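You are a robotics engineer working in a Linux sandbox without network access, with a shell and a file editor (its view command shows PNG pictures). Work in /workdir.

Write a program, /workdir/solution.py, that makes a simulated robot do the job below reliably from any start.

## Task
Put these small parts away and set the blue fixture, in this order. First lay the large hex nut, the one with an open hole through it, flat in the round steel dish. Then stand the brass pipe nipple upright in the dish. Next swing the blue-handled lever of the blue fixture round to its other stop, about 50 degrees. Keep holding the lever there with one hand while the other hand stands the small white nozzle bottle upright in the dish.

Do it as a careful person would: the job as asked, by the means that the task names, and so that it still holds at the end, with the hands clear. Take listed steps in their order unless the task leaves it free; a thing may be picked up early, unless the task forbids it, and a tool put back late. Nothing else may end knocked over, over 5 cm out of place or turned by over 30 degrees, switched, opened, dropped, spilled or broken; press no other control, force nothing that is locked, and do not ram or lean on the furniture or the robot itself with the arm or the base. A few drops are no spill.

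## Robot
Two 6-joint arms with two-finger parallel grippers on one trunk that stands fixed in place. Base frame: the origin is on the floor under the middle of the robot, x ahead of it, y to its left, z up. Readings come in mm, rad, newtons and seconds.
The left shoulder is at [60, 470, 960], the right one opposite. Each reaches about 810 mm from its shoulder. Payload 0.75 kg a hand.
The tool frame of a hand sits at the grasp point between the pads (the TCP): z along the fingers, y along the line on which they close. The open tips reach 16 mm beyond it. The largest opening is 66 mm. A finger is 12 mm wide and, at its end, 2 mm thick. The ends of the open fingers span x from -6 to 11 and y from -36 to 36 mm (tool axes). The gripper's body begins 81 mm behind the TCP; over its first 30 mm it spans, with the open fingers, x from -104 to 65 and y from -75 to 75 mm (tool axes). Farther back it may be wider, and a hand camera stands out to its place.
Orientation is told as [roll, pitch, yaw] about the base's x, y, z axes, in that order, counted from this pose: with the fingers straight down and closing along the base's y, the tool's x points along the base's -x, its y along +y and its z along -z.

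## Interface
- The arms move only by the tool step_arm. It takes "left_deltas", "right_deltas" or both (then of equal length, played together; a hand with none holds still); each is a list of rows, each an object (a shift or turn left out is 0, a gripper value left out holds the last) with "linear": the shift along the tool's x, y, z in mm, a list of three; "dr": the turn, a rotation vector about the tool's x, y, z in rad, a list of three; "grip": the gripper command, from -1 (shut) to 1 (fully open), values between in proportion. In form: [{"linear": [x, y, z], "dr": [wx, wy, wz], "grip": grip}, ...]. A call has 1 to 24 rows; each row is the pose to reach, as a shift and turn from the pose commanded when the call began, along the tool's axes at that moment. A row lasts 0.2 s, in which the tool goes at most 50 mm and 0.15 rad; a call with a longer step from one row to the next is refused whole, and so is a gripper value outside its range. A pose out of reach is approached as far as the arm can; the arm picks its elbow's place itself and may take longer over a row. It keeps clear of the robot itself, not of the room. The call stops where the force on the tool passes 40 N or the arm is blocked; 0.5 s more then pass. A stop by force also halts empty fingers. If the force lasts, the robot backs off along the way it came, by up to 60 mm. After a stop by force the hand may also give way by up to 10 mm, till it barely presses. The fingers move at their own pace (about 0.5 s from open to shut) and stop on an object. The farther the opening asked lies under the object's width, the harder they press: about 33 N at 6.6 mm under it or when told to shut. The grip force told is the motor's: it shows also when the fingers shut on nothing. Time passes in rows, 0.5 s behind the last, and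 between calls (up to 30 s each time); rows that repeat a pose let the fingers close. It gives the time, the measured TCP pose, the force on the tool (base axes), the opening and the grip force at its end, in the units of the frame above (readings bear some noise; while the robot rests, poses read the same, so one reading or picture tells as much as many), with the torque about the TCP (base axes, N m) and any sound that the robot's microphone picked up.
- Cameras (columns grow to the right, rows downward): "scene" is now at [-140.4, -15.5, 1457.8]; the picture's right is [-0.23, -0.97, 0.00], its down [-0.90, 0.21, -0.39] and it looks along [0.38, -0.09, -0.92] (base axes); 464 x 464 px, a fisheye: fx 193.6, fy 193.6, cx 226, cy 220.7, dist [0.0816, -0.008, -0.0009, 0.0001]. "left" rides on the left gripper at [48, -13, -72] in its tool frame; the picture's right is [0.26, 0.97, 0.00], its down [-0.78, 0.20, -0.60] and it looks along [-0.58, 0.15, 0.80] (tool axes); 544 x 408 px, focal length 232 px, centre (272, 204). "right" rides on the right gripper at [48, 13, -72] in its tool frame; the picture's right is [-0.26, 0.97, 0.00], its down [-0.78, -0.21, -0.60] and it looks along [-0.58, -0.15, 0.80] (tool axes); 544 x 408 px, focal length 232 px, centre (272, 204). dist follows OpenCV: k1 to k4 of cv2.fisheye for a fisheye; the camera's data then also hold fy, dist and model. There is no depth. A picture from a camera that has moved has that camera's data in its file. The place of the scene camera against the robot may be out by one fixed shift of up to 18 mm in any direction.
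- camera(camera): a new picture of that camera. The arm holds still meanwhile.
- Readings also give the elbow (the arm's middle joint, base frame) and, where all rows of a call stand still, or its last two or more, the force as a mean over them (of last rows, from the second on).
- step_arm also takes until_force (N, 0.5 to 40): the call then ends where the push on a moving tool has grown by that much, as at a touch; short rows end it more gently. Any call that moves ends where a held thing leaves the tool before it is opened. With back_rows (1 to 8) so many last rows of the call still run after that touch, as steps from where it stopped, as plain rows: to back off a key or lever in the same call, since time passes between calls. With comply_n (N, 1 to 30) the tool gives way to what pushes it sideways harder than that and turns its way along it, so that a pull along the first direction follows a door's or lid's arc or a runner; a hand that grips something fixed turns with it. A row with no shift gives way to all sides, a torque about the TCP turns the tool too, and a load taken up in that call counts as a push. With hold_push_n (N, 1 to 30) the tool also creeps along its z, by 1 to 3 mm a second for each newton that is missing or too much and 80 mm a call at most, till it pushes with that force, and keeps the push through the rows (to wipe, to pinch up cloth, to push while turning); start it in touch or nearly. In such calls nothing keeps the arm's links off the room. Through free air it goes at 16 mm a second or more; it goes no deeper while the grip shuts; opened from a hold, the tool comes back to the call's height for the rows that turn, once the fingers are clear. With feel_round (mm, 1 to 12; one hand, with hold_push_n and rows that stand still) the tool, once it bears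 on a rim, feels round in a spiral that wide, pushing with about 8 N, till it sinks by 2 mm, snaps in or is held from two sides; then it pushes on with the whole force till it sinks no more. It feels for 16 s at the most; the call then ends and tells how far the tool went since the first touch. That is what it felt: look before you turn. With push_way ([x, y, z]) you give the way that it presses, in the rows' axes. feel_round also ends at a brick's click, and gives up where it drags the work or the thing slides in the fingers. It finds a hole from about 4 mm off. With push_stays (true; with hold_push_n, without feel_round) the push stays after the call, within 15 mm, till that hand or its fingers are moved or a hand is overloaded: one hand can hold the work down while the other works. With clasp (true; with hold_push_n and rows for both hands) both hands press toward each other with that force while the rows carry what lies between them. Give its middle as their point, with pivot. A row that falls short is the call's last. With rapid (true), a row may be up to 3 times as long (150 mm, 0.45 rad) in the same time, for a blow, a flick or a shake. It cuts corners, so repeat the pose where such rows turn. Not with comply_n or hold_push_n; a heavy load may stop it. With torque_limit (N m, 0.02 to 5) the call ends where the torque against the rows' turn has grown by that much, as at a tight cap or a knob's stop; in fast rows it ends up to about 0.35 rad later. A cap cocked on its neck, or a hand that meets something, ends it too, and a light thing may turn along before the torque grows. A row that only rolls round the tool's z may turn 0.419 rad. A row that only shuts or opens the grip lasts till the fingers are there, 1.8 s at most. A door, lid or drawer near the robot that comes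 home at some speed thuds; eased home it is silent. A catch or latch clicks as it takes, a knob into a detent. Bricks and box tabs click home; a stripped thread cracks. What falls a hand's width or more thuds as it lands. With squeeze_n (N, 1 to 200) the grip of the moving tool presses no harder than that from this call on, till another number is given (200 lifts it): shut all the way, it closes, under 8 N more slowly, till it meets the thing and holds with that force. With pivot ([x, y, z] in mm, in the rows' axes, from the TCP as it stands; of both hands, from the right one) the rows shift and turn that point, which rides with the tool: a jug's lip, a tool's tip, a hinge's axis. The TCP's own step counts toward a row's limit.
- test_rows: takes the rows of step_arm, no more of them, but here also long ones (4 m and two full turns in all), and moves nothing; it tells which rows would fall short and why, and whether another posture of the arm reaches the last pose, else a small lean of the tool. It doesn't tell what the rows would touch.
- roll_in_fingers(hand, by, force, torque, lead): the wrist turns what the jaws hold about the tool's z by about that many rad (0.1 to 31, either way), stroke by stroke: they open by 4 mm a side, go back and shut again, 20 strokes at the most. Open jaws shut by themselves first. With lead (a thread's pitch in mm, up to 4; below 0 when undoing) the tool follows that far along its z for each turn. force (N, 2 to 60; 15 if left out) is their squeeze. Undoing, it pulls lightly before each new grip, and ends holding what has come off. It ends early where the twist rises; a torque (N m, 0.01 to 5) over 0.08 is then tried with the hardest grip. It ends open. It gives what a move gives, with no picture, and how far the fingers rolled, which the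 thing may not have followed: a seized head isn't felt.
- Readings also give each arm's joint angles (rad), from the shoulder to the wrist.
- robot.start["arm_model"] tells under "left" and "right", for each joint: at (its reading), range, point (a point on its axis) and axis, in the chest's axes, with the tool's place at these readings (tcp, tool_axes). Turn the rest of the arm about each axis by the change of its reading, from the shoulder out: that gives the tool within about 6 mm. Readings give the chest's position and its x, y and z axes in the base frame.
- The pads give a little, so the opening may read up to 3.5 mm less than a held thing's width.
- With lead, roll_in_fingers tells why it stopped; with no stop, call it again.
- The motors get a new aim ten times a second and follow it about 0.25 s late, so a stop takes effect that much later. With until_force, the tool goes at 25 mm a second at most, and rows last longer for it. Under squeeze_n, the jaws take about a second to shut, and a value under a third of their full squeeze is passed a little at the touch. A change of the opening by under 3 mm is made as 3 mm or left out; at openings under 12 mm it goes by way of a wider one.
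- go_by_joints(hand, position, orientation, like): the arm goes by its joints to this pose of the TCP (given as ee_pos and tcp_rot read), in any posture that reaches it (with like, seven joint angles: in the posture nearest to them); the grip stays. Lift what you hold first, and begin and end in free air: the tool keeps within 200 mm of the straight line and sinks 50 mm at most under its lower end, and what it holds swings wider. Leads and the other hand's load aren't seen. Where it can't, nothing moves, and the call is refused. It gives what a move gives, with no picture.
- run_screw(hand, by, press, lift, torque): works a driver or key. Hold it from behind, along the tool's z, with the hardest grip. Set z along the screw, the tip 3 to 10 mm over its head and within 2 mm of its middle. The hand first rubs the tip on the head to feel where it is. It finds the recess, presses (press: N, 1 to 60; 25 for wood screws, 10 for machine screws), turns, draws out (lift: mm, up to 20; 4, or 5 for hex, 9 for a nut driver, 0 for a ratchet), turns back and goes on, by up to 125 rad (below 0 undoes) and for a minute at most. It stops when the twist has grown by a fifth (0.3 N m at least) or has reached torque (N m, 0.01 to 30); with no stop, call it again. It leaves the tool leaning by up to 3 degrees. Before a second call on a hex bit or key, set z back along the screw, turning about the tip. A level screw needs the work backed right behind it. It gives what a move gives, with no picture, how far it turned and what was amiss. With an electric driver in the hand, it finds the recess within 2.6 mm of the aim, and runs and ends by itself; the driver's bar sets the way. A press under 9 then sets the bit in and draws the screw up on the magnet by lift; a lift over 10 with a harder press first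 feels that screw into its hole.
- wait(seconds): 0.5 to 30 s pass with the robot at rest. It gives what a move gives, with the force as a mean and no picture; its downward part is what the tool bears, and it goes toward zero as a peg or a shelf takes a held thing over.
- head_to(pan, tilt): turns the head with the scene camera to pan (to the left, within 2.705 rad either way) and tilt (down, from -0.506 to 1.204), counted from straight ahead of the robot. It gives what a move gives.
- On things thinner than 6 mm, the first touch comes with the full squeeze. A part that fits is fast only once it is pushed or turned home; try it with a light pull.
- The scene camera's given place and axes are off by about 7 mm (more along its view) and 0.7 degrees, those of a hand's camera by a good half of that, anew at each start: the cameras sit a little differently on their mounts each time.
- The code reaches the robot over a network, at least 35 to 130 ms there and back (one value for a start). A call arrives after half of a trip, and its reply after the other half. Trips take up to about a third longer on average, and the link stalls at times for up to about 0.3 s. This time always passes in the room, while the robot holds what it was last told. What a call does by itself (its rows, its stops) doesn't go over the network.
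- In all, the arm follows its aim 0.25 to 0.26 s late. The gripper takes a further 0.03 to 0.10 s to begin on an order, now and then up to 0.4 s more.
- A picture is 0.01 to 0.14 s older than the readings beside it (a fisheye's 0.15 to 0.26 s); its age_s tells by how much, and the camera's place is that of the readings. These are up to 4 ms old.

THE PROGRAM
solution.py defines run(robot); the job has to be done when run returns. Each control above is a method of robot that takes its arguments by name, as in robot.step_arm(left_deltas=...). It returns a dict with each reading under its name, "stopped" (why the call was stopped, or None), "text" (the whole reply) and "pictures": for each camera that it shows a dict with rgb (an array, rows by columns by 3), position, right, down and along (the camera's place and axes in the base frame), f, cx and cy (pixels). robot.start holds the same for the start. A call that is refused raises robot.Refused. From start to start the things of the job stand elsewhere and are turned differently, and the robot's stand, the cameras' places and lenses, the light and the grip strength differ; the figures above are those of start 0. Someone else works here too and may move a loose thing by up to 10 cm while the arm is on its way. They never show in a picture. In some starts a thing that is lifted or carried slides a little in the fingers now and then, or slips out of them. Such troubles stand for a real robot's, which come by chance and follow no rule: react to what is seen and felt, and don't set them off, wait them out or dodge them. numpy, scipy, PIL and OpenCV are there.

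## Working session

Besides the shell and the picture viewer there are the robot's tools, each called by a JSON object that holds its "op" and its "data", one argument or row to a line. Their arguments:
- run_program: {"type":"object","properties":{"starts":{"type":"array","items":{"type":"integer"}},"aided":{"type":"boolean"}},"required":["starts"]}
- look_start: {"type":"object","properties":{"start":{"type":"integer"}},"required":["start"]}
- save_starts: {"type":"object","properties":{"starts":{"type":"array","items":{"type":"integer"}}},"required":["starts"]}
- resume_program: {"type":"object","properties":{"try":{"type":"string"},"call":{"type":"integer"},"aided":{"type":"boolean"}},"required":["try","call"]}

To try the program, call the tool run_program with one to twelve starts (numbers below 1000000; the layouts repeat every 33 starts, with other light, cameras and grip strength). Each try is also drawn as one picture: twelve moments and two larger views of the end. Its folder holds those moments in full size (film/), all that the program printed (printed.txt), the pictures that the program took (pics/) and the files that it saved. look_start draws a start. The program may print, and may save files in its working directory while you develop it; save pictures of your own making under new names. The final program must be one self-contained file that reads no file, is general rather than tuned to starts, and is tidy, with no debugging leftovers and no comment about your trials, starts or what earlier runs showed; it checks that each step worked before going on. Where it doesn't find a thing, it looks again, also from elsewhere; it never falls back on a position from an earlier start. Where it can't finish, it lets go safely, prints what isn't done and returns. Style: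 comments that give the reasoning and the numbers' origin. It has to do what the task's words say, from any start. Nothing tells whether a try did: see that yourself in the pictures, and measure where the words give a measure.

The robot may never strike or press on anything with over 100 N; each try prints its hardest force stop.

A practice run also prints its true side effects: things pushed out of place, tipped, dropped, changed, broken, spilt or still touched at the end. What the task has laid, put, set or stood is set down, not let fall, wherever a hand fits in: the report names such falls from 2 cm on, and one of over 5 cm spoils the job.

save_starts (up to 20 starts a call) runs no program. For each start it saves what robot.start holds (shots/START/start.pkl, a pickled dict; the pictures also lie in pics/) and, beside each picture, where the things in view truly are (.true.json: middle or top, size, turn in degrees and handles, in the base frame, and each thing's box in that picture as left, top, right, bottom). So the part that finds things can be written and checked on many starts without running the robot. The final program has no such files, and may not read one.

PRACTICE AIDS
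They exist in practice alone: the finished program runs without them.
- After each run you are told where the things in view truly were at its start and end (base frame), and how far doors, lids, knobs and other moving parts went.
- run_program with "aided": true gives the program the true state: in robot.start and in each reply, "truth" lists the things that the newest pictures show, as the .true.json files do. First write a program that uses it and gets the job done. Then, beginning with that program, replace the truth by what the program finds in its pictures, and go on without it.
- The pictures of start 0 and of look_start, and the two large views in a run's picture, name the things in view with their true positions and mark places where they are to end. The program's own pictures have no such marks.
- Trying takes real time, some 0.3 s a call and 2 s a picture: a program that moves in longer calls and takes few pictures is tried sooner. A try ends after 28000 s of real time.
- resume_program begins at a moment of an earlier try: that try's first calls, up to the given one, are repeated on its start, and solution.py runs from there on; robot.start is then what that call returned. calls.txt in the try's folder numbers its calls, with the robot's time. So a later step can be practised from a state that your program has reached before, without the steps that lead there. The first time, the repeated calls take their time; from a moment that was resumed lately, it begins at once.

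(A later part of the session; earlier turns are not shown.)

```bash
cd /workdir; cat > summ.py <<'E'
import json,glob,pickle,sys,os
for s in sorted(int(x) for x in os.listdir('shots')):
    th={}
    for f in glob.glob(f'shots/{s}/pics/*.true.json'):
        for t in json.load(open(f))['things']: th[t['name']]=t
    d=pickle.load(open(f'shots/{s}/start.pkl','rb'))
    print(s, 'L',d['left_ee_pos'],'R',d['right_ee_pos'],d['head pan, tilt'], d['chest position'])
    for n,t in sorted(th.items()):
        print('    ',n,t['centre'],t.get('size'),t.get('yaw'),t.get('foot_top_z'),t.get('handles'),t.get('pivot'),t.get('shut_open'),t.get('axis'))
E
python3 summ.py
```

```text
0 L [281.6, 68.6, 1120.3] R [301.1, -187.2, 1120.6] [-0.229, 1.169] [0.0, -0.0, 960.1]
     blue holding fixture swing arm [527.0, -408.0, 896.0] None None None [[555.0, -439.0, 896.0]] [475.0, -350.0, 896.0] [0.0, 50.0] [0.0, 0.0, 1.0]
     brass pipe nipple [576.0, 388.0, 903.0] [31.0, 27.0, 46.0] -74.0 [880.0, 926.0] None None None None
     hammer [565.0, 30.0, 896.0] [310.0, 106.0, 31.0] 94.0 [880.0, 911.0] [[570.0, -40.0, 893.0]] None None None
     heavy hex nut [629.0, 281.0, 888.0] [34.0, 34.0, 17.0] -23.0 [880.0, 897.0] None None None None
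     steel sorting dish [374.0, 110.0, 901.0] [170.0, 166.0, 42.0] -120.0 [880.0, 922.0] None None None None
     thread lock bottle [340.0, -150.0, 1002.0] [28.0, 28.0, 75.0] 90.0 [965.0, 1040.0] None None None None
1 L [397.0, 470.3, 1116.6] R [382.6, -347.1, 1121.6] [-0.009, 0.789] [-0.1, 0.0, 960.0]
     battery pack [613.0, 497.0, 901.0] [122.0, 80.0, 42.0] -22.0 [880.0, 922.0] None None None None
     blue holding fixture swing arm [527.0, -458.0, 896.0] None None None [[555.0, -489.0, 896.0]] [475.0, -400.0, 896.0] [0.0, 50.0] [0.0, 0.0, 1.0]
     brass pipe nipple [666.0, 267.0, 903.0] [31.0, 27.0, 46.0] -126.0 [880.0, 926.0] None None None None
     heavy hex nut [559.0, 392.0, 888.0] [34.0, 34.0, 17.0] -6.0 [880.0, 897.0] None None None None
     impact driver [604.0, 501.0, 1031.0] [132.0, 72.0, 217.0] -22.0 [922.0, 1139.0] None None None None
     impact driver socket [681.0, 470.0, 1105.0] None None None None [690.0, 466.0, 1105.0] [0.0, 360.0] [0.93, -0.37, 0.0]
     pipe plug [654.0, 391.0, 894.0] [25.0, 24.0, 28.0] -10.0 [880.0, 908.0] None None None None
     steel sorting dish [361.0, 27.0, 901.0] [170.0, 166.0, 42.0] -114.0 [880.0, 922.0] None None None None
     thread lock bottle [340.0, -200.0, 1002.0] [28.0, 28.0, 75.0] 90.0 [965.0, 1040.0] None None None None
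2 L [320.4, 727.1, 1106.1] R [277.3, -85.1, 1119.5] [0.281, 1.007] [0.1, -0.0, 959.8]
     battery pack [613.0, 597.0, 901.0] [122.0, 80.0, 42.0] -22.0 [880.0, 922.0] None None None None
     blue holding fixture swing arm [527.0, -358.0, 896.0] None None None [[555.0, -389.0, 896.0]] [475.0, -300.0, 896.0] [0.0, 50.0] [0.0, 0.0, 1.0]
     brass pipe nipple [550.0, 393.0, 903.0] [31.0, 27.0, 46.0] 88.0 [880.0, 926.0] None None None None
     gearbox housing [577.0, 1017.0, 1226.0] [618.0, 647.0, 692.0] 90.0 [880.0, 1572.0] None None None None
     hammer [565.0, 80.0, 896.0] [310.0, 106.0, 31.0] 94.0 [880.0, 911.0] [[570.0, 10.0, 893.0]] None None None
     heavy hex nut [682.0, 413.0, 888.0] [34.0, 34.0, 17.0] -103.0 [880.0, 897.0] None None None None
     impact driver [604.0, 601.0, 1031.0] [132.0, 72.0, 217.0] -22.0 [922.0, 1139.0] None None None None
     impact driver socket [681.0, 570.0, 1105.0] None None None None [690.0, 566.0, 1105.0] [0.0, 360.0] [0.93, -0.37, 0.0]
     steel sorting dish [385.0, 279.0, 901.0] [170.0, 166.0, 42.0] -77.0 [880.0, 922.0] None None None None
     thread lock bottle [340.0, -100.0, 1002.0] [28.0, 28.0, 75.0] 90.0 [965.0, 1040.0] None None None None
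3 L [285.0, 616.7, 1113.8] R [296.1, -194.5, 1121.4] [-0.126, 0.541] [-0.2, -0.1, 959.9]
     battery pack [613.0, 497.0, 901.0] [122.0, 80.0, 42.0] -22.0 [880.0, 922.0] None None None None
     blue holding fixture swing arm [527.0, -458.0, 896.0] None None None [[555.0, -489.0, 896.0]] [475.0, -400.0, 896.0] [0.0, 50.0] [0.0, 0.0, 1.0]
     brass pipe nipple [667.0, 262.0, 903.0] [31.0, 27.0, 46.0] -16.0 [880.0, 926.0] None None None None
     gearbox housing [577.0, 917.0, 1226.0] [618.0, 647.0, 692.0] 90.0 [880.0, 1572.0] None None None None
     hammer [565.0, -20.0, 896.0] [310.0, 106.0, 31.0] 94.0 [880.0, 911.0] [[570.0, -90.0, 893.0]] None None None
     heavy hex nut [668.0, 322.0, 888.0] [34.0, 34.0, 17.0] -28.0 [880.0, 897.0] None None None None
     impact driver [604.0, 501.0, 1031.0] [132.0, 72.0, 217.0] -22.0 [922.0, 1139.0] None None None None
     impact driver socket [681.0, 470.0, 1105.0] None None None None [690.0, 466.0, 1105.0] [0.0, 360.0] [0.93, -0.37, 0.0]
     steel sorting dish [361.0, 181.0, 901.0] [170.0, 166.0, 42.0] 114.0 [880.0, 922.0] None None None None
     thread lock bottle [340.0, -200.0, 1002.0] [28.0, 28.0, 75.0] 90.0 [965.0, 1040.0] None None None None
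4 L [225.3, 681.5, 1112.4] R [278.5, -81.6, 1119.7] [0.016, 0.478] [-0.2, 0.2, 960.1]
     battery pack [613.0, 647.0, 901.0] [122.0, 80.0, 42.0] -22.0 [880.0, 922.0] None None None None
     blue holding fixture swing arm [527.0, -308.0, 896.0] None None None [[555.0, -339.0, 896.0]] [475.0, -250.0, 896.0] [0.0, 50.0] [0.0, 0.0, 1.0]
     brass pipe nipple [676.0, 434.0, 903.0] [31.0, 27.0, 46.0] 123.0 [880.0, 926.0] None None None None
     heavy hex nut [539.0, 354.0, 888.0] [34.0, 34.0, 17.0] 138.0 [880.0, 897.0] None None None None
     impact driver [604.0, 651.0, 1031.0] [132.0, 72.0, 217.0] -22.0 [922.0, 1139.0] None None None None
     steel sorting dish [391.0, 417.0, 901.0] [170.0, 166.0, 42.0] -14.0 [880.0, 922.0] None None None None
     thread lock bottle [340.0, -50.0, 1002.0] [28.0, 28.0, 75.0] 90.0 [965.0, 1040.0] None None None None
5 L [247.2, 663.2, 1114.2] R [276.5, -87.9, 1120.0] [-0.155, 0.525] [-0.2, 0.0, 959.9]
     battery pack [613.0, 597.0, 901.0] [122.0, 80.0, 42.0] -22.0 [880.0, 922.0] None None None None
     blue holding fixture swing arm [527.0, -358.0, 896.0] None None None [[555.0, -389.0, 896.0]] [475.0, -300.0, 896.0] [0.0, 50.0] [0.0, 0.0, 1.0]
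     heavy hex nut [521.0, 286.0, 888.0] [34.0, 34.0, 17.0] 71.0 [880.0, 897.0] None None None None
     impact driver [604.0, 601.0, 1031.0] [132.0, 72.0, 217.0] -22.0 [922.0, 1139.0] None None None None
     impact driver socket [681.0, 570.0, 1105.0] None None None None [690.0, 566.0, 1105.0] [0.0, 360.0] [0.93, -0.37, 0.0]
     steel sorting dish [369.0, 350.0, 901.0] [170.0, 166.0, 42.0] -23.0 [880.0, 922.0] None None None None
     thread lock bottle [340.0, -100.0, 1002.0] [28.0, 28.0, 75.0] 90.0 [965.0, 1040.0] None None None None
6 L [243.9, 665.3, 1112.4] R [269.3, -107.3, 1120.9] [0.192, 1.016] [-0.1, 0.2, 959.9]
     battery pack [613.0, 597.0, 901.0] [122.0, 80.0, 42.0] -22.0 [880.0, 922.0] None None None None
     blue holding fixture swing arm [527.0, -358.0, 896.0] None None None [[555.0, -389.0, 896.0]] [475.0, -300.0, 896.0] [0.0, 50.0] [0.0, 0.0, 1.0]
     brass pipe nipple [747.0, 334.0, 903.0] [31.0, 27.0, 46.0] 100.0 [880.0, 926.0] None None None None
     impact driver [604.0, 601.0, 1031.0] [132.0, 72.0, 217.0] -22.0 [922.0, 1139.0] None None None None
     impact driver socket [681.0, 570.0, 1105.0] None None None None [690.0, 566.0, 1105.0] [0.0, 360.0] [0.93, -0.37, 0.0]
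     steel sorting dish [406.0, 365.0, 901.0] [170.0, 166.0, 42.0] -162.0 [880.0, 922.0] None None None None
     thread lock bottle [340.0, -100.0, 1002.0] [28.0, 28.0, 75.0] 90.0 [965.0, 1040.0] None None None None
7 L [290.0, 608.4, 1112.7] R [289.5, -204.1, 1121.4] [-0.264, 0.953] [-0.1, -0.1, 959.9]
     battery pack [613.0, 497.0, 901.0] [122.0, 80.0, 42.0] -22.0 [880.0, 922.0] None None None None
     blue holding fixture swing arm [527.0, -458.0, 896.0] None None None [[555.0, -489.0, 896.0]] [475.0, -400.0, 896.0] [0.0, 50.0] [0.0, 0.0, 1.0]
     brass pipe nipple [726.0, 346.0, 903.0] [31.0, 27.0, 46.0] -73.0 [880.0, 926.0] None None None None
     gearbox housing [577.0, 917.0, 1226.0] [618.0, 647.0, 692.0] 90.0 [880.0, 1572.0] None None None None
     heavy hex nut [525.0, 343.0, 888.0] [34.0, 34.0, 17.0] -152.0 [880.0, 897.0] None None None None
     impact driver [604.0, 501.0, 1031.0] [132.0, 72.0, 217.0] -22.0 [922.0, 1139.0] None None None None
     impact driver socket [681.0, 470.0, 1105.0] None None None None [690.0, 466.0, 1105.0] [0.0, 360.0] [0.93, -0.37, 0.0]
     steel sorting dish [359.0, 91.0, 901.0] [170.0, 166.0, 42.0] -170.0 [880.0, 922.0] None None None None
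     thread lock bottle [340.0, -200.0, 1002.0] [28.0, 28.0, 75.0] 90.0 [965.0, 1040.0] None None None None
8 L [273.8, 96.5, 1120.5] R [295.4, -196.1, 1120.7] [-0.089, 0.962] [-0.1, -0.1, 960.2]
     blue holding fixture swing arm [527.0, -458.0, 896.0] None None None [[555.0, -489.0, 896.0]] [475.0, -400.0, 896.0] [0.0, 50.0] [0.0, 0.0, 1.0]
     brass pipe nipple [750.0, 387.0, 903.0] [31.0, 27.0, 46.0] 174.0 [880.0, 926.0] None None None None
     hammer [565.0, -20.0, 896.0] [310.0, 106.0, 31.0] 94.0 [880.0, 911.0] [[570.0, -90.0, 893.0]] None None None
     heavy hex nut [508.0, 270.0, 888.0] [34.0, 34.0, 17.0] 27.0 [880.0, 897.0] None None None None
     steel sorting dish [351.0, 220.0, 901.0] [170.0, 166.0, 42.0] 168.0 [880.0, 922.0] None None None None
     thread lock bottle [340.0, -200.0, 1002.0] [28.0, 28.0, 75.0] 90.0 [965.0, 1040.0] None None None None
9 L [250.6, 658.4, 1112.5] R [266.5, -114.7, 1120.5] [-0.082, 0.735] [-0.2, -0.0, 959.9]
     battery pack [613.0, 597.0, 901.0] [122.0, 80.0, 42.0] -22.0 [880.0, 922.0] None None None None
     blue holding fixture swing arm [527.0, -358.0, 896.0] None None None [[555.0, -389.0, 896.0]] [475.0, -300.0, 896.0] [0.0, 50.0] [0.0, 0.0, 1.0]
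     brass pipe nipple [558.0, 461.0, 903.0] [31.0, 27.0, 46.0] -110.0 [880.0, 926.0] None None None None
     heavy hex nut [640.0, 375.0, 888.0] [34.0, 34.0, 17.0] 153.0 [880.0, 897.0] None None None None
     impact driver [604.0, 601.0, 1031.0] [132.0, 72.0, 217.0] -22.0 [922.0, 1139.0] None None None None
     impact driver socket [681.0, 570.0, 1105.0] None None None None [690.0, 566.0, 1105.0] [0.0, 360.0] [0.93, -0.37, 0.0]
     steel sorting dish [377.0, 272.0, 901.0] [170.0, 166.0, 42.0] -166.0 [880.0, 922.0] None None None None
     thread lock bottle [340.0, -100.0, 1002.0] [28.0, 28.0, 75.0] 90.0 [965.0, 1040.0] None None None None
10 L [272.2, 101.7, 1140.9] R [263.4, -122.2, 1120.2] [0.075, 0.531] [0.0, 0.1, 959.9]
     blue holding fixture swing arm [528.0, -358.0, 896.0] None None None [[555.0, -389.0, 896.0]] [475.0, -300.0, 896.0] [0.0, 50.0] [0.0, 0.0, 1.0]
     brass pipe nipple [574.0, 461.0, 903.0] [31.0, 27.0, 46.0] -96.0 [880.0, 926.0] None None None None
     hammer [565.0, 80.0, 896.0] [310.0, 106.0, 31.0] 94.0 [880.0, 911.0] [[570.0, 11.0, 893.0]] None None None
     heavy hex nut [515.0, 305.0, 888.0] [34.0, 34.0, 17.0] 95.0 [880.0, 897.0] None None None None
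     steel sorting dish [365.0, 242.0, 901.0] [170.0, 166.0, 42.0] 16.0 [880.0, 922.0] None None None None
     thread lock bottle [340.0, -100.0, 1002.0] [28.0, 28.0, 75.0] 90.0 [965.0, 1040.0] None None None None
11 L [274.3, 96.6, 1119.8] R [283.1, -213.6, 1121.0] [-0.309, 0.463] [0.1, -0.0, 960.1]
     blue holding fixture swing arm [527.0, -408.0, 896.0] None None None [[555.0, -439.0, 896.0]] [475.0, -350.0, 896.0] [0.0, 50.0] [0.0, 0.0, 1.0]
     brass pipe nipple [741.0, 315.0, 903.0] [31.0, 27.0, 46.0] -10.0 [880.0, 926.0] None None None None
     hammer [565.0, 30.0, 896.0] [310.0, 106.0, 31.0] 94.0 [880.0, 911.0] [[570.0, -40.0, 893.0]] None None None
     heavy hex nut [563.0, 384.0, 888.0] [34.0, 34.0, 17.0] -125.0 [880.0, 897.0] None None None None
     steel sorting dish [365.0, 101.0, 901.0] [170.0, 166.0, 42.0] -92.0 [880.0, 922.0] None None None None
     thread lock bottle [340.0, -150.0, 1002.0] [28.0, 28.0, 75.0] 90.0 [965.0, 1040.0] None None None None
12 L [274.6, 631.3, 1113.9] R [298.9, -190.6, 1120.7] [-0.291, 0.997] [0.0, -0.1, 960.0]
     battery pack [613.0, 497.0, 901.0] [122.0, 80.0, 42.0] -22.0 [880.0, 922.0] None None None None
     blue holding fixture swing arm [527.0, -458.0, 896.0] None None None [[555.0, -489.0, 896.0]] [475.0, -400.0, 896.0] [0.0, 50.0] [0.0, 0.0, 1.0]
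     brass pipe nipple [774.0, 453.0, 903.0] [31.0, 27.0, 46.0] -76.0 [880.0, 926.0] None None None None
     gearbox housing [577.0, 917.0, 1226.0] [618.0, 647.0, 692.0] 90.0 [880.0, 1572.0] None None None None
     hammer [565.0, -20.0, 896.0] [310.0, 106.0, 31.0] 94.0 [880.0, 911.0] [[570.0, -90.0, 893.0]] None None None
     heavy hex nut [706.0, 205.0, 888.0] [34.0, 34.0, 17.0] -166.0 [880.0, 897.0] None None None None
     impact driver [604.0, 501.0, 1031.0] [132.0, 72.0, 217.0] -22.0 [922.0, 1139.0] None None None None
     impact driver socket [681.0, 470.0, 1105.0] None None None None [690.0, 466.0, 1105.0] [0.0, 360.0] [0.93, -0.37, 0.0]
     steel sorting dish [473.0, 253.0, 901.0] [170.0, 166.0, 42.0] 99.0 [880.0, 922.0] None None None None
     thread lock bottle [340.0, -200.0, 1002.0] [28.0, 28.0, 75.0] 90.0 [965.0, 1040.0] None None None None
13 L [270.4, 105.6, 1120.3] R [269.5, -107.5, 1140.8] [0.319, 0.735] [-0.1, 0.0, 959.8]
     blue holding fixture swing arm [527.0, -308.0, 896.0] None None None [[555.0, -339.0, 896.0]] [475.0, -250.0, 896.0] [0.0, 50.0] [0.0, 0.0, 1.0]
     brass pipe nipple [797.0, 445.0, 903.0] [31.0, 27.0, 46.0] -109.0 [880.0, 926.0] None None None None
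     hammer [565.0, 130.0, 896.0] [310.0, 106.0, 31.0] 94.0 [880.0, 911.0] [[570.0, 60.0, 893.0]] None None None
     heavy hex nut [543.0, 348.0, 888.0] [34.0, 34.0, 17.0] 27.0 [880.0, 897.0] None None None None
     steel sorting dish [377.0, 177.0, 901.0] [170.0, 166.0, 42.0] 6.0 [880.0, 922.0] None None None None
     thread lock bottle [340.0, -50.0, 1002.0] [28.0, 28.0, 75.0] 90.0 [965.0, 1040.0] None None None None
14 L [304.1, 182.4, 1147.4] R [280.9, -70.9, 1119.7] [-0.087, 1.042] [-0.1, 0.1, 960.0]
     blue holding fixture swing arm [527.0, -358.0, 896.0] None None None [[555.0, -389.0, 896.0]] [475.0, -300.0, 896.0] [0.0, 50.0] [0.0, 0.0, 1.0]
     brass pipe nipple [708.0, 492.0, 903.0] [31.0, 27.0, 46.0] 87.0 [880.0, 926.0] None None None None
     hammer [565.0, 80.0, 896.0] [310.0, 106.0, 31.0] 94.0 [880.0, 911.0] [[570.0, 10.0, 893.0]] None None None
     heavy hex nut [540.0, 458.0, 888.0] [34.0, 34.0, 17.0] -51.0 [880.0, 897.0] None None None None
     steel sorting dish [360.0, 310.0, 901.0] [170.0, 166.0, 42.0] 160.0 [880.0, 922.0] None None None None
     thread lock bottle [340.0, -100.0, 1002.0] [28.0, 28.0, 75.0] 90.0 [965.0, 1040.0] None None None None
15 L [269.2, 638.7, 1112.3] R [259.1, -130.4, 1120.8] [0.188, 0.602] [-0.2, -0.2, 960.1]
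     battery pack [613.0, 497.0, 901.0] [122.0, 80.0, 42.0] -22.0 [880.0, 922.0] None None None None
     blue holding fixture swing arm [527.0, -458.0, 896.0] None None None [[555.0, -489.0, 896.0]] [475.0, -400.0, 896.0] [0.0, 50.0] [0.0, 0.0, 1.0]
     gearbox housing [577.0, 917.0, 1226.0] [618.0, 647.0, 692.0] 90.0 [880.0, 1572.0] None None None None
     hammer [565.0, -20.0, 896.0] [310.0, 106.0, 31.0] 94.0 [880.0, 911.0] [[570.0, -90.0, 893.0]] None None None
     heavy hex nut [604.0, 381.0, 888.0] [34.0, 34.0, 17.0] 5.0 [880.0, 897.0] None None None None
     impact driver [604.0, 501.0, 1031.0] [132.0, 72.0, 217.0] -22.0 [922.0, 1139.0] None None None None
     steel sorting dish [441.0, 264.0, 901.0] [170.0, 166.0, 42.0] 118.0 [880.0, 922.0] None None None None
     thread lock bottle [340.0, -200.0, 1002.0] [28.0, 28.0, 75.0] 90.0 [965.0, 1040.0] None None None None
< truncated lines 138-142 >
...618.0, 647.0, 692.0] 90.0 [880.0, 1572.0] None None None None
     hammer [565.0, -20.0, 896.0] [310.0, 106.0, 31.0] 94.0 [880.0, 911.0] [[570.0, -90.0, 893.0]] None None None
     heavy hex nut [657.0, 206.0, 888.0] [34.0, 34.0, 17.0] -177.0 [880.0, 897.0] None None None None
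     impact driver [604.0, 501.0, 1031.0] [132.0, 72.0, 217.0] -22.0 [922.0, 1139.0] None None None None
     impact driver socket [681.0, 470.0, 1105.0] None None None None [690.0, 466.0, 1105.0] [0.0, 360.0] [0.93, -0.37, 0.0]
     steel sorting dish [456.0, 269.0, 901.0] [170.0, 166.0, 42.0] -69.0 [880.0, 922.0] None None None None
     thread lock bottle [340.0, -200.0, 1002.0] [28.0, 28.0, 75.0] 90.0 [965.0, 1040.0] None None None None
17 L [241.8, 667.7, 1114.7] R [276.6, -86.6, 1120.1] [0.225, 0.878] [0.1, 0.0, 959.9]
     battery pack [613.0, 597.0, 901.0] [122.0, 80.0, 42.0] -22.0 [880.0, 922.0] None None None None
     blue holding fixture swing arm [528.0, -358.0, 896.0] None None None [[555.0, -389.0, 896.0]] [475.0, -300.0, 896.0] [0.0, 50.0] [0.0, 0.0, 1.0]
     brass pipe nipple [809.0, 433.0, 903.0] [31.0, 27.0, 46.0] 99.0 [880.0, 926.0] None None None None
     impact driver [604.0, 601.0, 1031.0] [132.0, 72.0, 217.0] -22.0 [922.0, 1139.0] None None None None
     steel sorting dish [419.0, 373.0, 901.0] [170.0, 166.0, 42.0] -1.0 [880.0, 922.0] None None None None
     thread lock bottle [340.0, -100.0, 1002.0] [28.0, 28.0, 75.0] 90.0 [965.0, 1040.0] None None None None
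18 L [225.0, 681.7, 1114.3] R [279.0, -79.7, 1119.7] [0.169, 0.986] [0.0, -0.1, 960.0]
     battery pack [613.0, 647.0, 901.0] [122.0, 80.0, 42.0] -22.0 [880.0, 922.0] None None None None
     blue holding fixture swing arm [527.0, -308.0, 896.0] None None None [[555.0, -339.0, 896.0]] [475.0, -250.0, 896.0] [0.0, 50.0] [0.0, 0.0, 1.0]
     brass pipe nipple [749.0, 574.0, 903.0] [31.0, 27.0, 46.0] 42.0 [880.0, 926.0] None None None None
     heavy hex nut [605.0, 490.0, 888.0] [34.0, 34.0, 17.0] 116.0 [880.0, 897.0] None None None None
     impact driver [604.0, 651.0, 1031.0] [132.0, 72.0, 217.0] -22.0 [922.0, 1139.0] None None None None
     steel sorting dish [370.0, 336.0, 901.0] [170.0, 166.0, 42.0] -159.0 [880.0, 922.0] None None None None
     thread lock bottle [340.0, -50.0, 1002.0] [28.0, 28.0, 75.0] 90.0 [965.0, 1040.0] None None None None
19 L [278.4, 625.8, 1113.8] R [302.7, -183.9, 1144.0] [-0.328, 0.661] [-0.0, 0.1, 960.2]
     battery pack [613.0, 547.0, 901.0] [122.0, 80.0, 42.0] -22.0 [880.0, 922.0] None None None None
     blue holding fixture swing arm [528.0, -408.0, 896.0] None None None [[555.0, -439.0, 896.0]] [475.0, -350.0, 896.0] [0.0, 50.0] [0.0, 0.0, 1.0]
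     brass pipe nipple [712.0, 400.0, 903.0] [31.0, 27.0, 46.0] -94.0 [880.0, 926.0] None None None None
     gearbox housing [577.0, 967.0, 1226.0] [618.0, 647.0, 692.0] 90.0 [880.0, 1572.0] None None None None
     heavy hex nut [725.0, 334.0, 888.0] [34.0, 34.0, 17.0] -52.0 [880.0, 897.0] None None None None
     impact driver [604.0, 551.0, 1031.0] [132.0, 72.0, 217.0] -22.0 [922.0, 1139.0] None None None None
     impact driver socket [681.0, 520.0, 1105.0] None None None None [689.0, 517.0, 1105.0] [0.0, 360.0] [0.93, -0.37, 0.0]
     steel sorting dish [368.0, 111.0, 901.0] [170.0, 166.0, 42.0] 1.0 [880.0, 922.0] None None None None
     thread lock bottle [340.0, -150.0, 1002.0] [28.0, 28.0, 75.0] 90.0 [965.0, 1040.0] None None None None
20 L [224.3, 682.7, 1114.8] R [281.0, -73.5, 1119.3] [-0.012, 1.075] [0.2, 0.0, 960.1]
     battery pack [613.0, 647.0, 901.0] [122.0, 80.0, 42.0] -22.0 [880.0, 922.0] None None None None
     blue holding fixture swing arm [527.0, -308.0, 896.0] None None None [[555.0, -339.0, 896.0]] [475.0, -250.0, 896.0] [0.0, 50.0] [0.0, 0.0, 1.0]
     brass pipe nipple [624.0, 455.0, 903.0] [31.0, 27.0, 46.0] 77.0 [880.0, 926.0] None None None None
     heavy hex nut [697.0, 437.0, 888.0] [34.0, 34.0, 17.0] 114.0 [880.0, 897.0] None None None None
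     impact driver [604.0, 651.0, 1031.0] [132.0, 72.0, 217.0] -22.0 [922.0, 1139.0] None None None None
     steel sorting dish [370.0, 396.0, 901.0] [170.0, 166.0, 42.0] 65.0 [880.0, 922.0] None None None None
     thread lock bottle [340.0, -50.0, 1002.0] [28.0, 28.0, 75.0] 90.0 [965.0, 1040.0] None None None None
21 L [270.0, 106.2, 1120.7] R [257.8, -133.8, 1120.8] [0.049, 0.925] [0.1, 0.0, 960.0]
     blue holding fixture swing arm [527.0, -358.0, 896.0] None None None [[555.0, -389.0, 896.0]] [475.0, -300.0, 896.0] [0.0, 50.0] [0.0, 0.0, 1.0]
     brass pipe nipple [739.0, 357.0, 903.0] [31.0, 27.0, 46.0] -73.0 [880.0, 926.0] None None None None
     hammer [565.0, 80.0, 896.0] [310.0, 106.0, 31.0] 94.0 [880.0, 911.0] [[570.0, 10.0, 893.0]] None None None
     heavy hex nut [506.0, 461.0, 888.0] [34.0, 34.0, 17.0] 63.0 [880.0, 897.0] None None None None
     steel sorting dish [366.0, 215.0, 901.0] [170.0, 166.0, 42.0] -174.0 [880.0, 922.0] None None None None
     thread lock bottle [340.0, -100.0, 1002.0] [28.0, 28.0, 75.0] 90.0 [965.0, 1040.0] None None None None
22 L [263.1, 123.0, 1120.9] R [278.1, -82.5, 1119.5] [-0.11, 1.07] [-0.1, 0.1, 959.9]
     blue holding fixture swing arm [528.0, -358.0, 896.0] None None None [[555.0, -389.0, 896.0]] [475.0, -300.0, 896.0] [0.0, 50.0] [0.0, 0.0, 1.0]
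     brass pipe nipple [718.0, 357.0, 903.0] [31.0, 27.0, 46.0] -89.0 [880.0, 926.0] None None None None
     hammer [565.0, 80.0, 896.0] [310.0, 106.0, 31.0] 94.0 [880.0, 911.0] [[570.0, 11.0, 893.0]] None None None
     heavy hex nut [553.0, 343.0, 888.0] [34.0, 34.0, 17.0] 152.0 [880.0, 897.0] None None None None
     steel sorting dish [385.0, 311.0, 901.0] [170.0, 166.0, 42.0] 2.0 [880.0, 922.0] None None None None
     thread lock bottle [340.0, -100.0, 1002.0] [28.0, 28.0, 75.0] 90.0 [965.0, 1040.0] None None None None
23 L [269.8, 107.3, 1120.0] R [259.1, -129.7, 1121.0] [-0.298, 0.998] [0.2, -0.1, 960.1]
     blue holding fixture swing arm [577.0, -358.0, 896.0] None None None [[605.0, -389.0, 896.0]] [525.0, -300.0, 896.0] [0.0, 50.0] [0.0, 0.0, 1.0]
     brass pipe nipple [691.0, 347.0, 903.0] [31.0, 27.0, 46.0] 4.0 [880.0, 926.0] None None None None
     hammer [615.0, 80.0, 896.0] [310.0, 106.0, 31.0] 94.0 [880.0, 911.0] [[620.0, 10.0, 893.0]] None None None
     heavy hex nut [620.0, 423.0, 888.0] [34.0, 34.0, 17.0] 175.0 [880.0, 897.0] None None None None
     steel sorting dish [455.0, 208.0, 901.0] [170.0, 166.0, 42.0] -91.0 [880.0, 922.0] None None None None
     thread lock bottle [390.0, -100.0, 1002.0] [28.0, 28.0, 75.0] 90.0 [965.0, 1040.0] None None None None
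24 L [278.0, 626.9, 1113.5] R [309.0, -173.6, 1120.8] [-0.152, 0.51] [0.2, -0.0, 960.1]
     battery pack [613.0, 547.0, 901.0] [122.0, 80.0, 42.0] -22.0 [880.0, 922.0] None None None None
     blue holding fixture swing arm [527.0, -408.0, 896.0] None None None [[555.0, -439.0, 896.0]] [475.0, -350.0, 896.0] [0.0, 50.0] [0.0, 0.0, 1.0]
     brass pipe nipple [539.0, 400.0, 903.0] [31.0, 27.0, 46.0] -5.0 [880.0, 926.0] None None None None
     heavy hex nut [636.0, 318.0, 888.0] [34.0, 34.0, 17.0] 111.0 [880.0, 897.0] None None None None
     impact driver [604.0, 551.0, 1031.0] [132.0, 72.0, 217.0] -22.0 [922.0, 1139.0] None None None None
     impact driver socket [681.0, 520.0, 1105.0] None None None None [690.0, 516.0, 1105.0] [0.0, 360.0] [0.93, -0.37, 0.0]
     steel sorting dish [366.0, 139.0, 901.0] [170.0, 166.0, 42.0] 57.0 [880.0, 922.0] None None None None
     thread lock bottle [340.0, -150.0, 1002.0] [28.0, 28.0, 75.0] 90.0 [965.0, 1040.0] None None None None
25 L [264.7, 642.8, 1113.2] R [257.8, -132.6, 1120.6] [0.218, 0.435] [0.0, -0.2, 959.9]
     battery pack [613.0, 597.0, 901.0] [122.0, 80.0, 42.0] -22.0 [880.0, 922.0] None None None None
     blue holding fixture swing arm [527.0, -358.0, 896.0] None None None [[555.0, -389.0, 896.0]] [475.0, -300.0, 896.0] [0.0, 50.0] [0.0, 0.0, 1.0]
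     impact driver [604.0, 601.0, 1031.0] [132.0, 72.0, 217.0] -22.0 [922.0, 1139.0] None None None None
     steel sorting dish [362.0, 170.0, 901.0] [170.0, 166.0, 42.0] 4.0 [880.0, 922.0] None None None None
     thread lock bottle [340.0, -100.0, 1002.0] [28.0, 28.0, 75.0] 90.0 [965.0, 1040.0] None None None None
26 L [268.4, 640.4, 1146.5] R [270.4, -103.3, 1141.4] [-0.145, 1.201] [-0.0, -0.1, 960.0]
     battery pack [613.0, 547.0, 901.0] [122.0, 80.0, 42.0] -22.0 [880.0, 922.0] None None None None
     blue holding fixture swing arm [527.0, -408.0, 896.0] None None None [[555.0, -439.0, 896.0]] [475.0, -350.0, 896.0] [0.0, 50.0] [0.0, 0.0, 1.0]
     brass pipe nipple [547.0, 377.0, 903.0] [31.0, 27.0, 46.0] 80.0 [880.0, 926.0] None None None None
     gearbox housing [577.0, 967.0, 1226.0] [618.0, 647.0, 692.0] 90.0 [880.0, 1572.0] None None None None
     hammer [565.0, 30.0, 896.0] [310.0, 106.0, 31.0] 94.0 [880.0, 911.0] [[570.0, -40.0, 893.0]] None None None
     heavy hex nut [619.0, 300.0, 888.0] [34.0, 34.0, 17.0] 42.0 [880.0, 897.0] None None None None
     impact driver [604.0, 551.0, 1031.0] [132.0, 72.0, 217.0] -22.0 [922.0, 1139.0] None None None None
     impact driver socket [681.0, 520.0, 1105.0] None None None None [690.0, 516.0, 1105.0] [0.0, 360.0] [0.93, -0.37, 0.0]
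     impact driver trigger [634.0, 539.0, 1053.0] None None None [[642.0, 536.0, 1052.0]] None [0.0, 6.0] [-0.93, 0.37, 0.0]
     steel sorting dish [373.0, 253.0, 901.0] [170.0, 166.0, 42.0] -55.0 [880.0, 922.0] None None None None
     thread lock bottle [340.0, -150.0, 1002.0] [28.0, 28.0, 75.0] 90.0 [965.0, 1040.0] None None None None
27 L [243.4, 666.1, 1112.5] R [278.3, -81.5, 1119.1] [-0.209, 0.6] [-0.1, -0.1, 960.2]
     battery pack [613.0, 647.0, 901.0] [122.0, 80.0, 42.0] -22.0 [880.0, 922.0] None None None None
     blue holding fixture swing arm [527.0, -308.0, 896.0] None None None [[555.0, -339.0, 896.0]] [475.0, -250.0, 896.0] [0.0, 50.0] [0.0, 0.0, 1.0]
     brass pipe nipple [711.0, 512.0, 903.0] [31.0, 27.0, 46.0] 178.0 [880.0, 926.0] None None None None
     heavy hex nut [610.0, 473.0, 888.0] [34.0, 34.0, 17.0] -159.0 [880.0, 897.0] None None None None
     impact driver [604.0, 651.0, 1031.0] [132.0, 72.0, 217.0] -22.0 [922.0, 1139.0] None None None None
     impact driver socket [681.0, 620.0, 1105.0] None None None None [690.0, 616.0, 1105.0] [0.0, 360.0] [0.93, -0.37, 0.0]
     steel sorting dish [373.0, 206.0, 901.0] [170.0, 166.0, 42.0] -29.0 [880.0, 922.0] None None None None
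     thread lock bottle [340.0, -50.0, 1002.0] [28.0, 28.0, 75.0] 90.0 [965.0, 1040.0] None None None None
28 L [285.2, 615.5, 1112.5] R [283.9, -212.2, 1121.4] [-0.075, 0.473] [-0.0, 0.2, 959.9]
     battery pack [613.0, 497.0, 901.0] [122.0, 80.0, 42.0] -22.0 [880.0, 922.0] None None None None
     blue holding fixture swing arm [528.0, -458.0, 896.0] None None None [[555.0, -489.0, 896.0]] [475.0, -400.0, 896.0] [0.0, 50.0] [0.0, 0.0, 1.0]
     brass pipe nipple [750.0, 402.0, 903.0] [31.0, 27.0, 46.0] 71.0 [880.0, 926.0] None None None None
     gearbox housing [577.0, 917.0, 1226.0] [618.0, 647.0, 692.0] 90.0 [880.0, 1572.0] None None None None
     heavy hex nut [647.0, 339.0, 888.0] [34.0, 34.0, 17.0] -149.0 [880.0, 897.0] None None None None
     impact driver [604.0, 501.0, 1031.0] [132.0, 72.0, 217.0] -22.0 [922.0, 1139.0] None None None None
     steel sorting dish [375.0, 116.0, 901.0] [170.0, 166.0, 42.0] -23.0 [880.0, 922.0] None None None None
     thread lock bottle [340.0, -200.0, 1002.0] [28.0, 28.0, 75.0] 90.0 [965.0, 1040.0] None None None None
29 L [243.6, 666.1, 1113.4] R [276.0, -89.3, 1120.5] [0.051, 0.48] [-0.1, -0.1, 960.0]
     battery pack [613.0, 647.0, 901.0] [122.0, 80.0, 42.0] -22.0 [880.0, 922.0] None None None None
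     blue holding fixture swing arm [527.0, -308.0, 896.0] None None None [[555.0, -339.0, 896.0]] [475.0, -250.0, 896.0] [0.0, 50.0] [0.0, 0.0, 1.0]
     brass pipe nipple [631.0, 393.0, 903.0] [31.0, 27.0, 46.0] -146.0 [880.0, 926.0] None None None None
     heavy hex nut [564.0, 405.0, 888.0] [34.0, 34.0, 17.0] 134.0 [880.0, 897.0] None None None None
     impact driver [604.0, 651.0, 1031.0] [132.0, 72.0, 217.0] -22.0 [922.0, 1139.0] None None None None
     steel sorting dish [354.0, 263.0, 901.0] [170.0, 166.0, 42.0] -81.0 [880.0, 922.0] None None None None
     thread lock bottle [340.0, -50.0, 1002.0] [28.0, 28.0, 75.0] 90.0 [965.0, 1040.0] None None None None
30 L [241.9, 667.1, 1112.4] R [278.6, -81.8, 1119.9] [-0.035, 1.164] [-0.2, 0.0, 959.9]
     battery pack [613.0, 597.0, 901.0] [122.0, 80.0, 42.0] -22.0 [880.0, 922.0] None None None None
     blue holding fixture swing arm [527.0, -358.0, 896.0] None None None [[555.0, -389.0, 896.0]] [475.0, -300.0, 896.0] [0.0, 50.0] [0.0, 0.0, 1.0]
     brass pipe nipple [754.0, 431.0, 903.0] [31.0, 27.0, 46.0] 168.0 [880.0, 926.0] None None None None
     hammer [565.0, 80.0, 896.0] [310.0, 106.0, 31.0] 94.0 [880.0, 911.0] [[570.0, 10.0, 893.0]] None None None
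     heavy hex nut [654.0, 360.0, 888.0] [34.0, 34.0, 17.0] -109.0 [880.0, 897.0] None None None None
     impact driver [604.0, 601.0, 1031.0] [132.0, 72.0, 217.0] -22.0 [922.0, 1139.0] None None None None
     steel sorting dish [461.0, 371.0, 901.0] [170.0, 166.0, 42.0] 0.0 [880.0, 922.0] None None None None
     thread lock bottle [340.0, -100.0, 1002.0] [28.0, 28.0, 75.0] 90.0 [965.0, 1040.0] None None None None
31 L [282.8, 65.5, 1119.4] R [269.0, -108.9, 1120.9] [0.23, 0.89] [0.0, -0.0, 959.9]
     blue holding fixture swing arm [527.0, -408.0, 896.0] None None None [[555.0, -439.0, 896.0]] [475.0, -350.0, 896.0] [0.0, 50.0] [0.0, 0.0, 1.0]
     brass pipe nipple [819.0, 389.0, 903.0] [31.0, 27.0, 46.0] 172.0 [880.0, 926.0] None None None None
     hammer [565.0, 30.0, 896.0] [310.0, 106.0, 31.0] 94.0 [880.0, 911.0] [[570.0, -40.0, 893.0]] None None None
     heavy hex nut [475.0, 366.0, 888.0] [34.0, 34.0, 17.0] -158.0 [880.0, 897.0] None None None None
     steel sorting dish [371.0, 206.0, 901.0] [170.0, 166.0, 42.0] 87.0 [880.0, 922.0] None None None None
     thread lock bottle [340.0, -150.0, 1002.0] [28.0, 28.0, 75.0] 90.0 [965.0, 1040.0] None None None None
32 L [304.4, 182.0, 1121.0] R [279.2, -78.1, 1119.8] [-0.068, 0.974] [-0.0, 0.0, 959.9]
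     blue holding fixture swing arm [527.0, -308.0, 896.0] None None None [[555.0, -339.0, 896.0]] [475.0, -250.0, 896.0] [0.0, 50.0] [0.0, 0.0, 1.0]
     brass pipe nipple [551.0, 420.0, 903.0] [31.0, 27.0, 46.0] 155.0 [880.0, 926.0] None None None None
     hammer [565.0, 130.0, 896.0] [310.0, 106.0, 31.0] 94.0 [880.0, 911.0] [[570.0, 60.0, 893.0]] None None None
     heavy hex nut [631.0, 465.0, 888.0] [34.0, 34.0, 17.0] -59.0 [880.0, 897.0] None None None None
     steel sorting dish [367.0, 210.0, 901.0] [170.0, 166.0, 42.0] 44.0 [880.0, 922.0] None None None None
     thread lock bottle [340.0, -50.0, 1002.0] [28.0, 28.0, 75.0] 90.0 [965.0, 1040.0] None None None None
```

```bash
cd /workdir; cat > mont.py <<'E'
import sys,cv2,numpy as np
def mont(files,out,cols=3,scale=1.0,labels=None):
    ims=[cv2.imread(f) if isinstance(f,str) else f for f in files]
    h=max(i.shape[0] for i in ims);w=max(i.shape[1] for i in ims)
    rows=(len(ims)+cols-1)//cols
    M=np.zeros((rows*h,cols*w,3),np.uint8)
    for k,i in enumerate(ims):
        i=i.copy()
        lab=labels[k] if labels else (files[k][-28:] if isinstance(files[k],str) else '')
        cv2.putText(i,lab,(3,12),cv2.FONT_HERSHEY_SIMPLEX,0.4,(0,255,255),1)
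        M[k//cols*h:k//cols*h+i.shape[0],k%cols*w:k%cols*w+i.shape[1]]=i
    if scale!=1: M=cv2.resize(M,None,fx=scale,fy=scale,interpolation=cv2.INTER_CUBIC if scale>1 else cv2.INTER_AREA)
    cv2.imwrite(out,M)
if __name__=='__main__':
    mont(sys.argv[4:],sys.argv[1],int(sys.argv[2]),float(sys.argv[3]))
E
mkdir -p v; python3 mont.py v/a.png 3 1 shots/{1,2,3}/pics/000_{scene,left,right}.png; python3 mont.py v/b.png 1 3 shots/10/pics/000_scene.png
```

```text
(no output)
```

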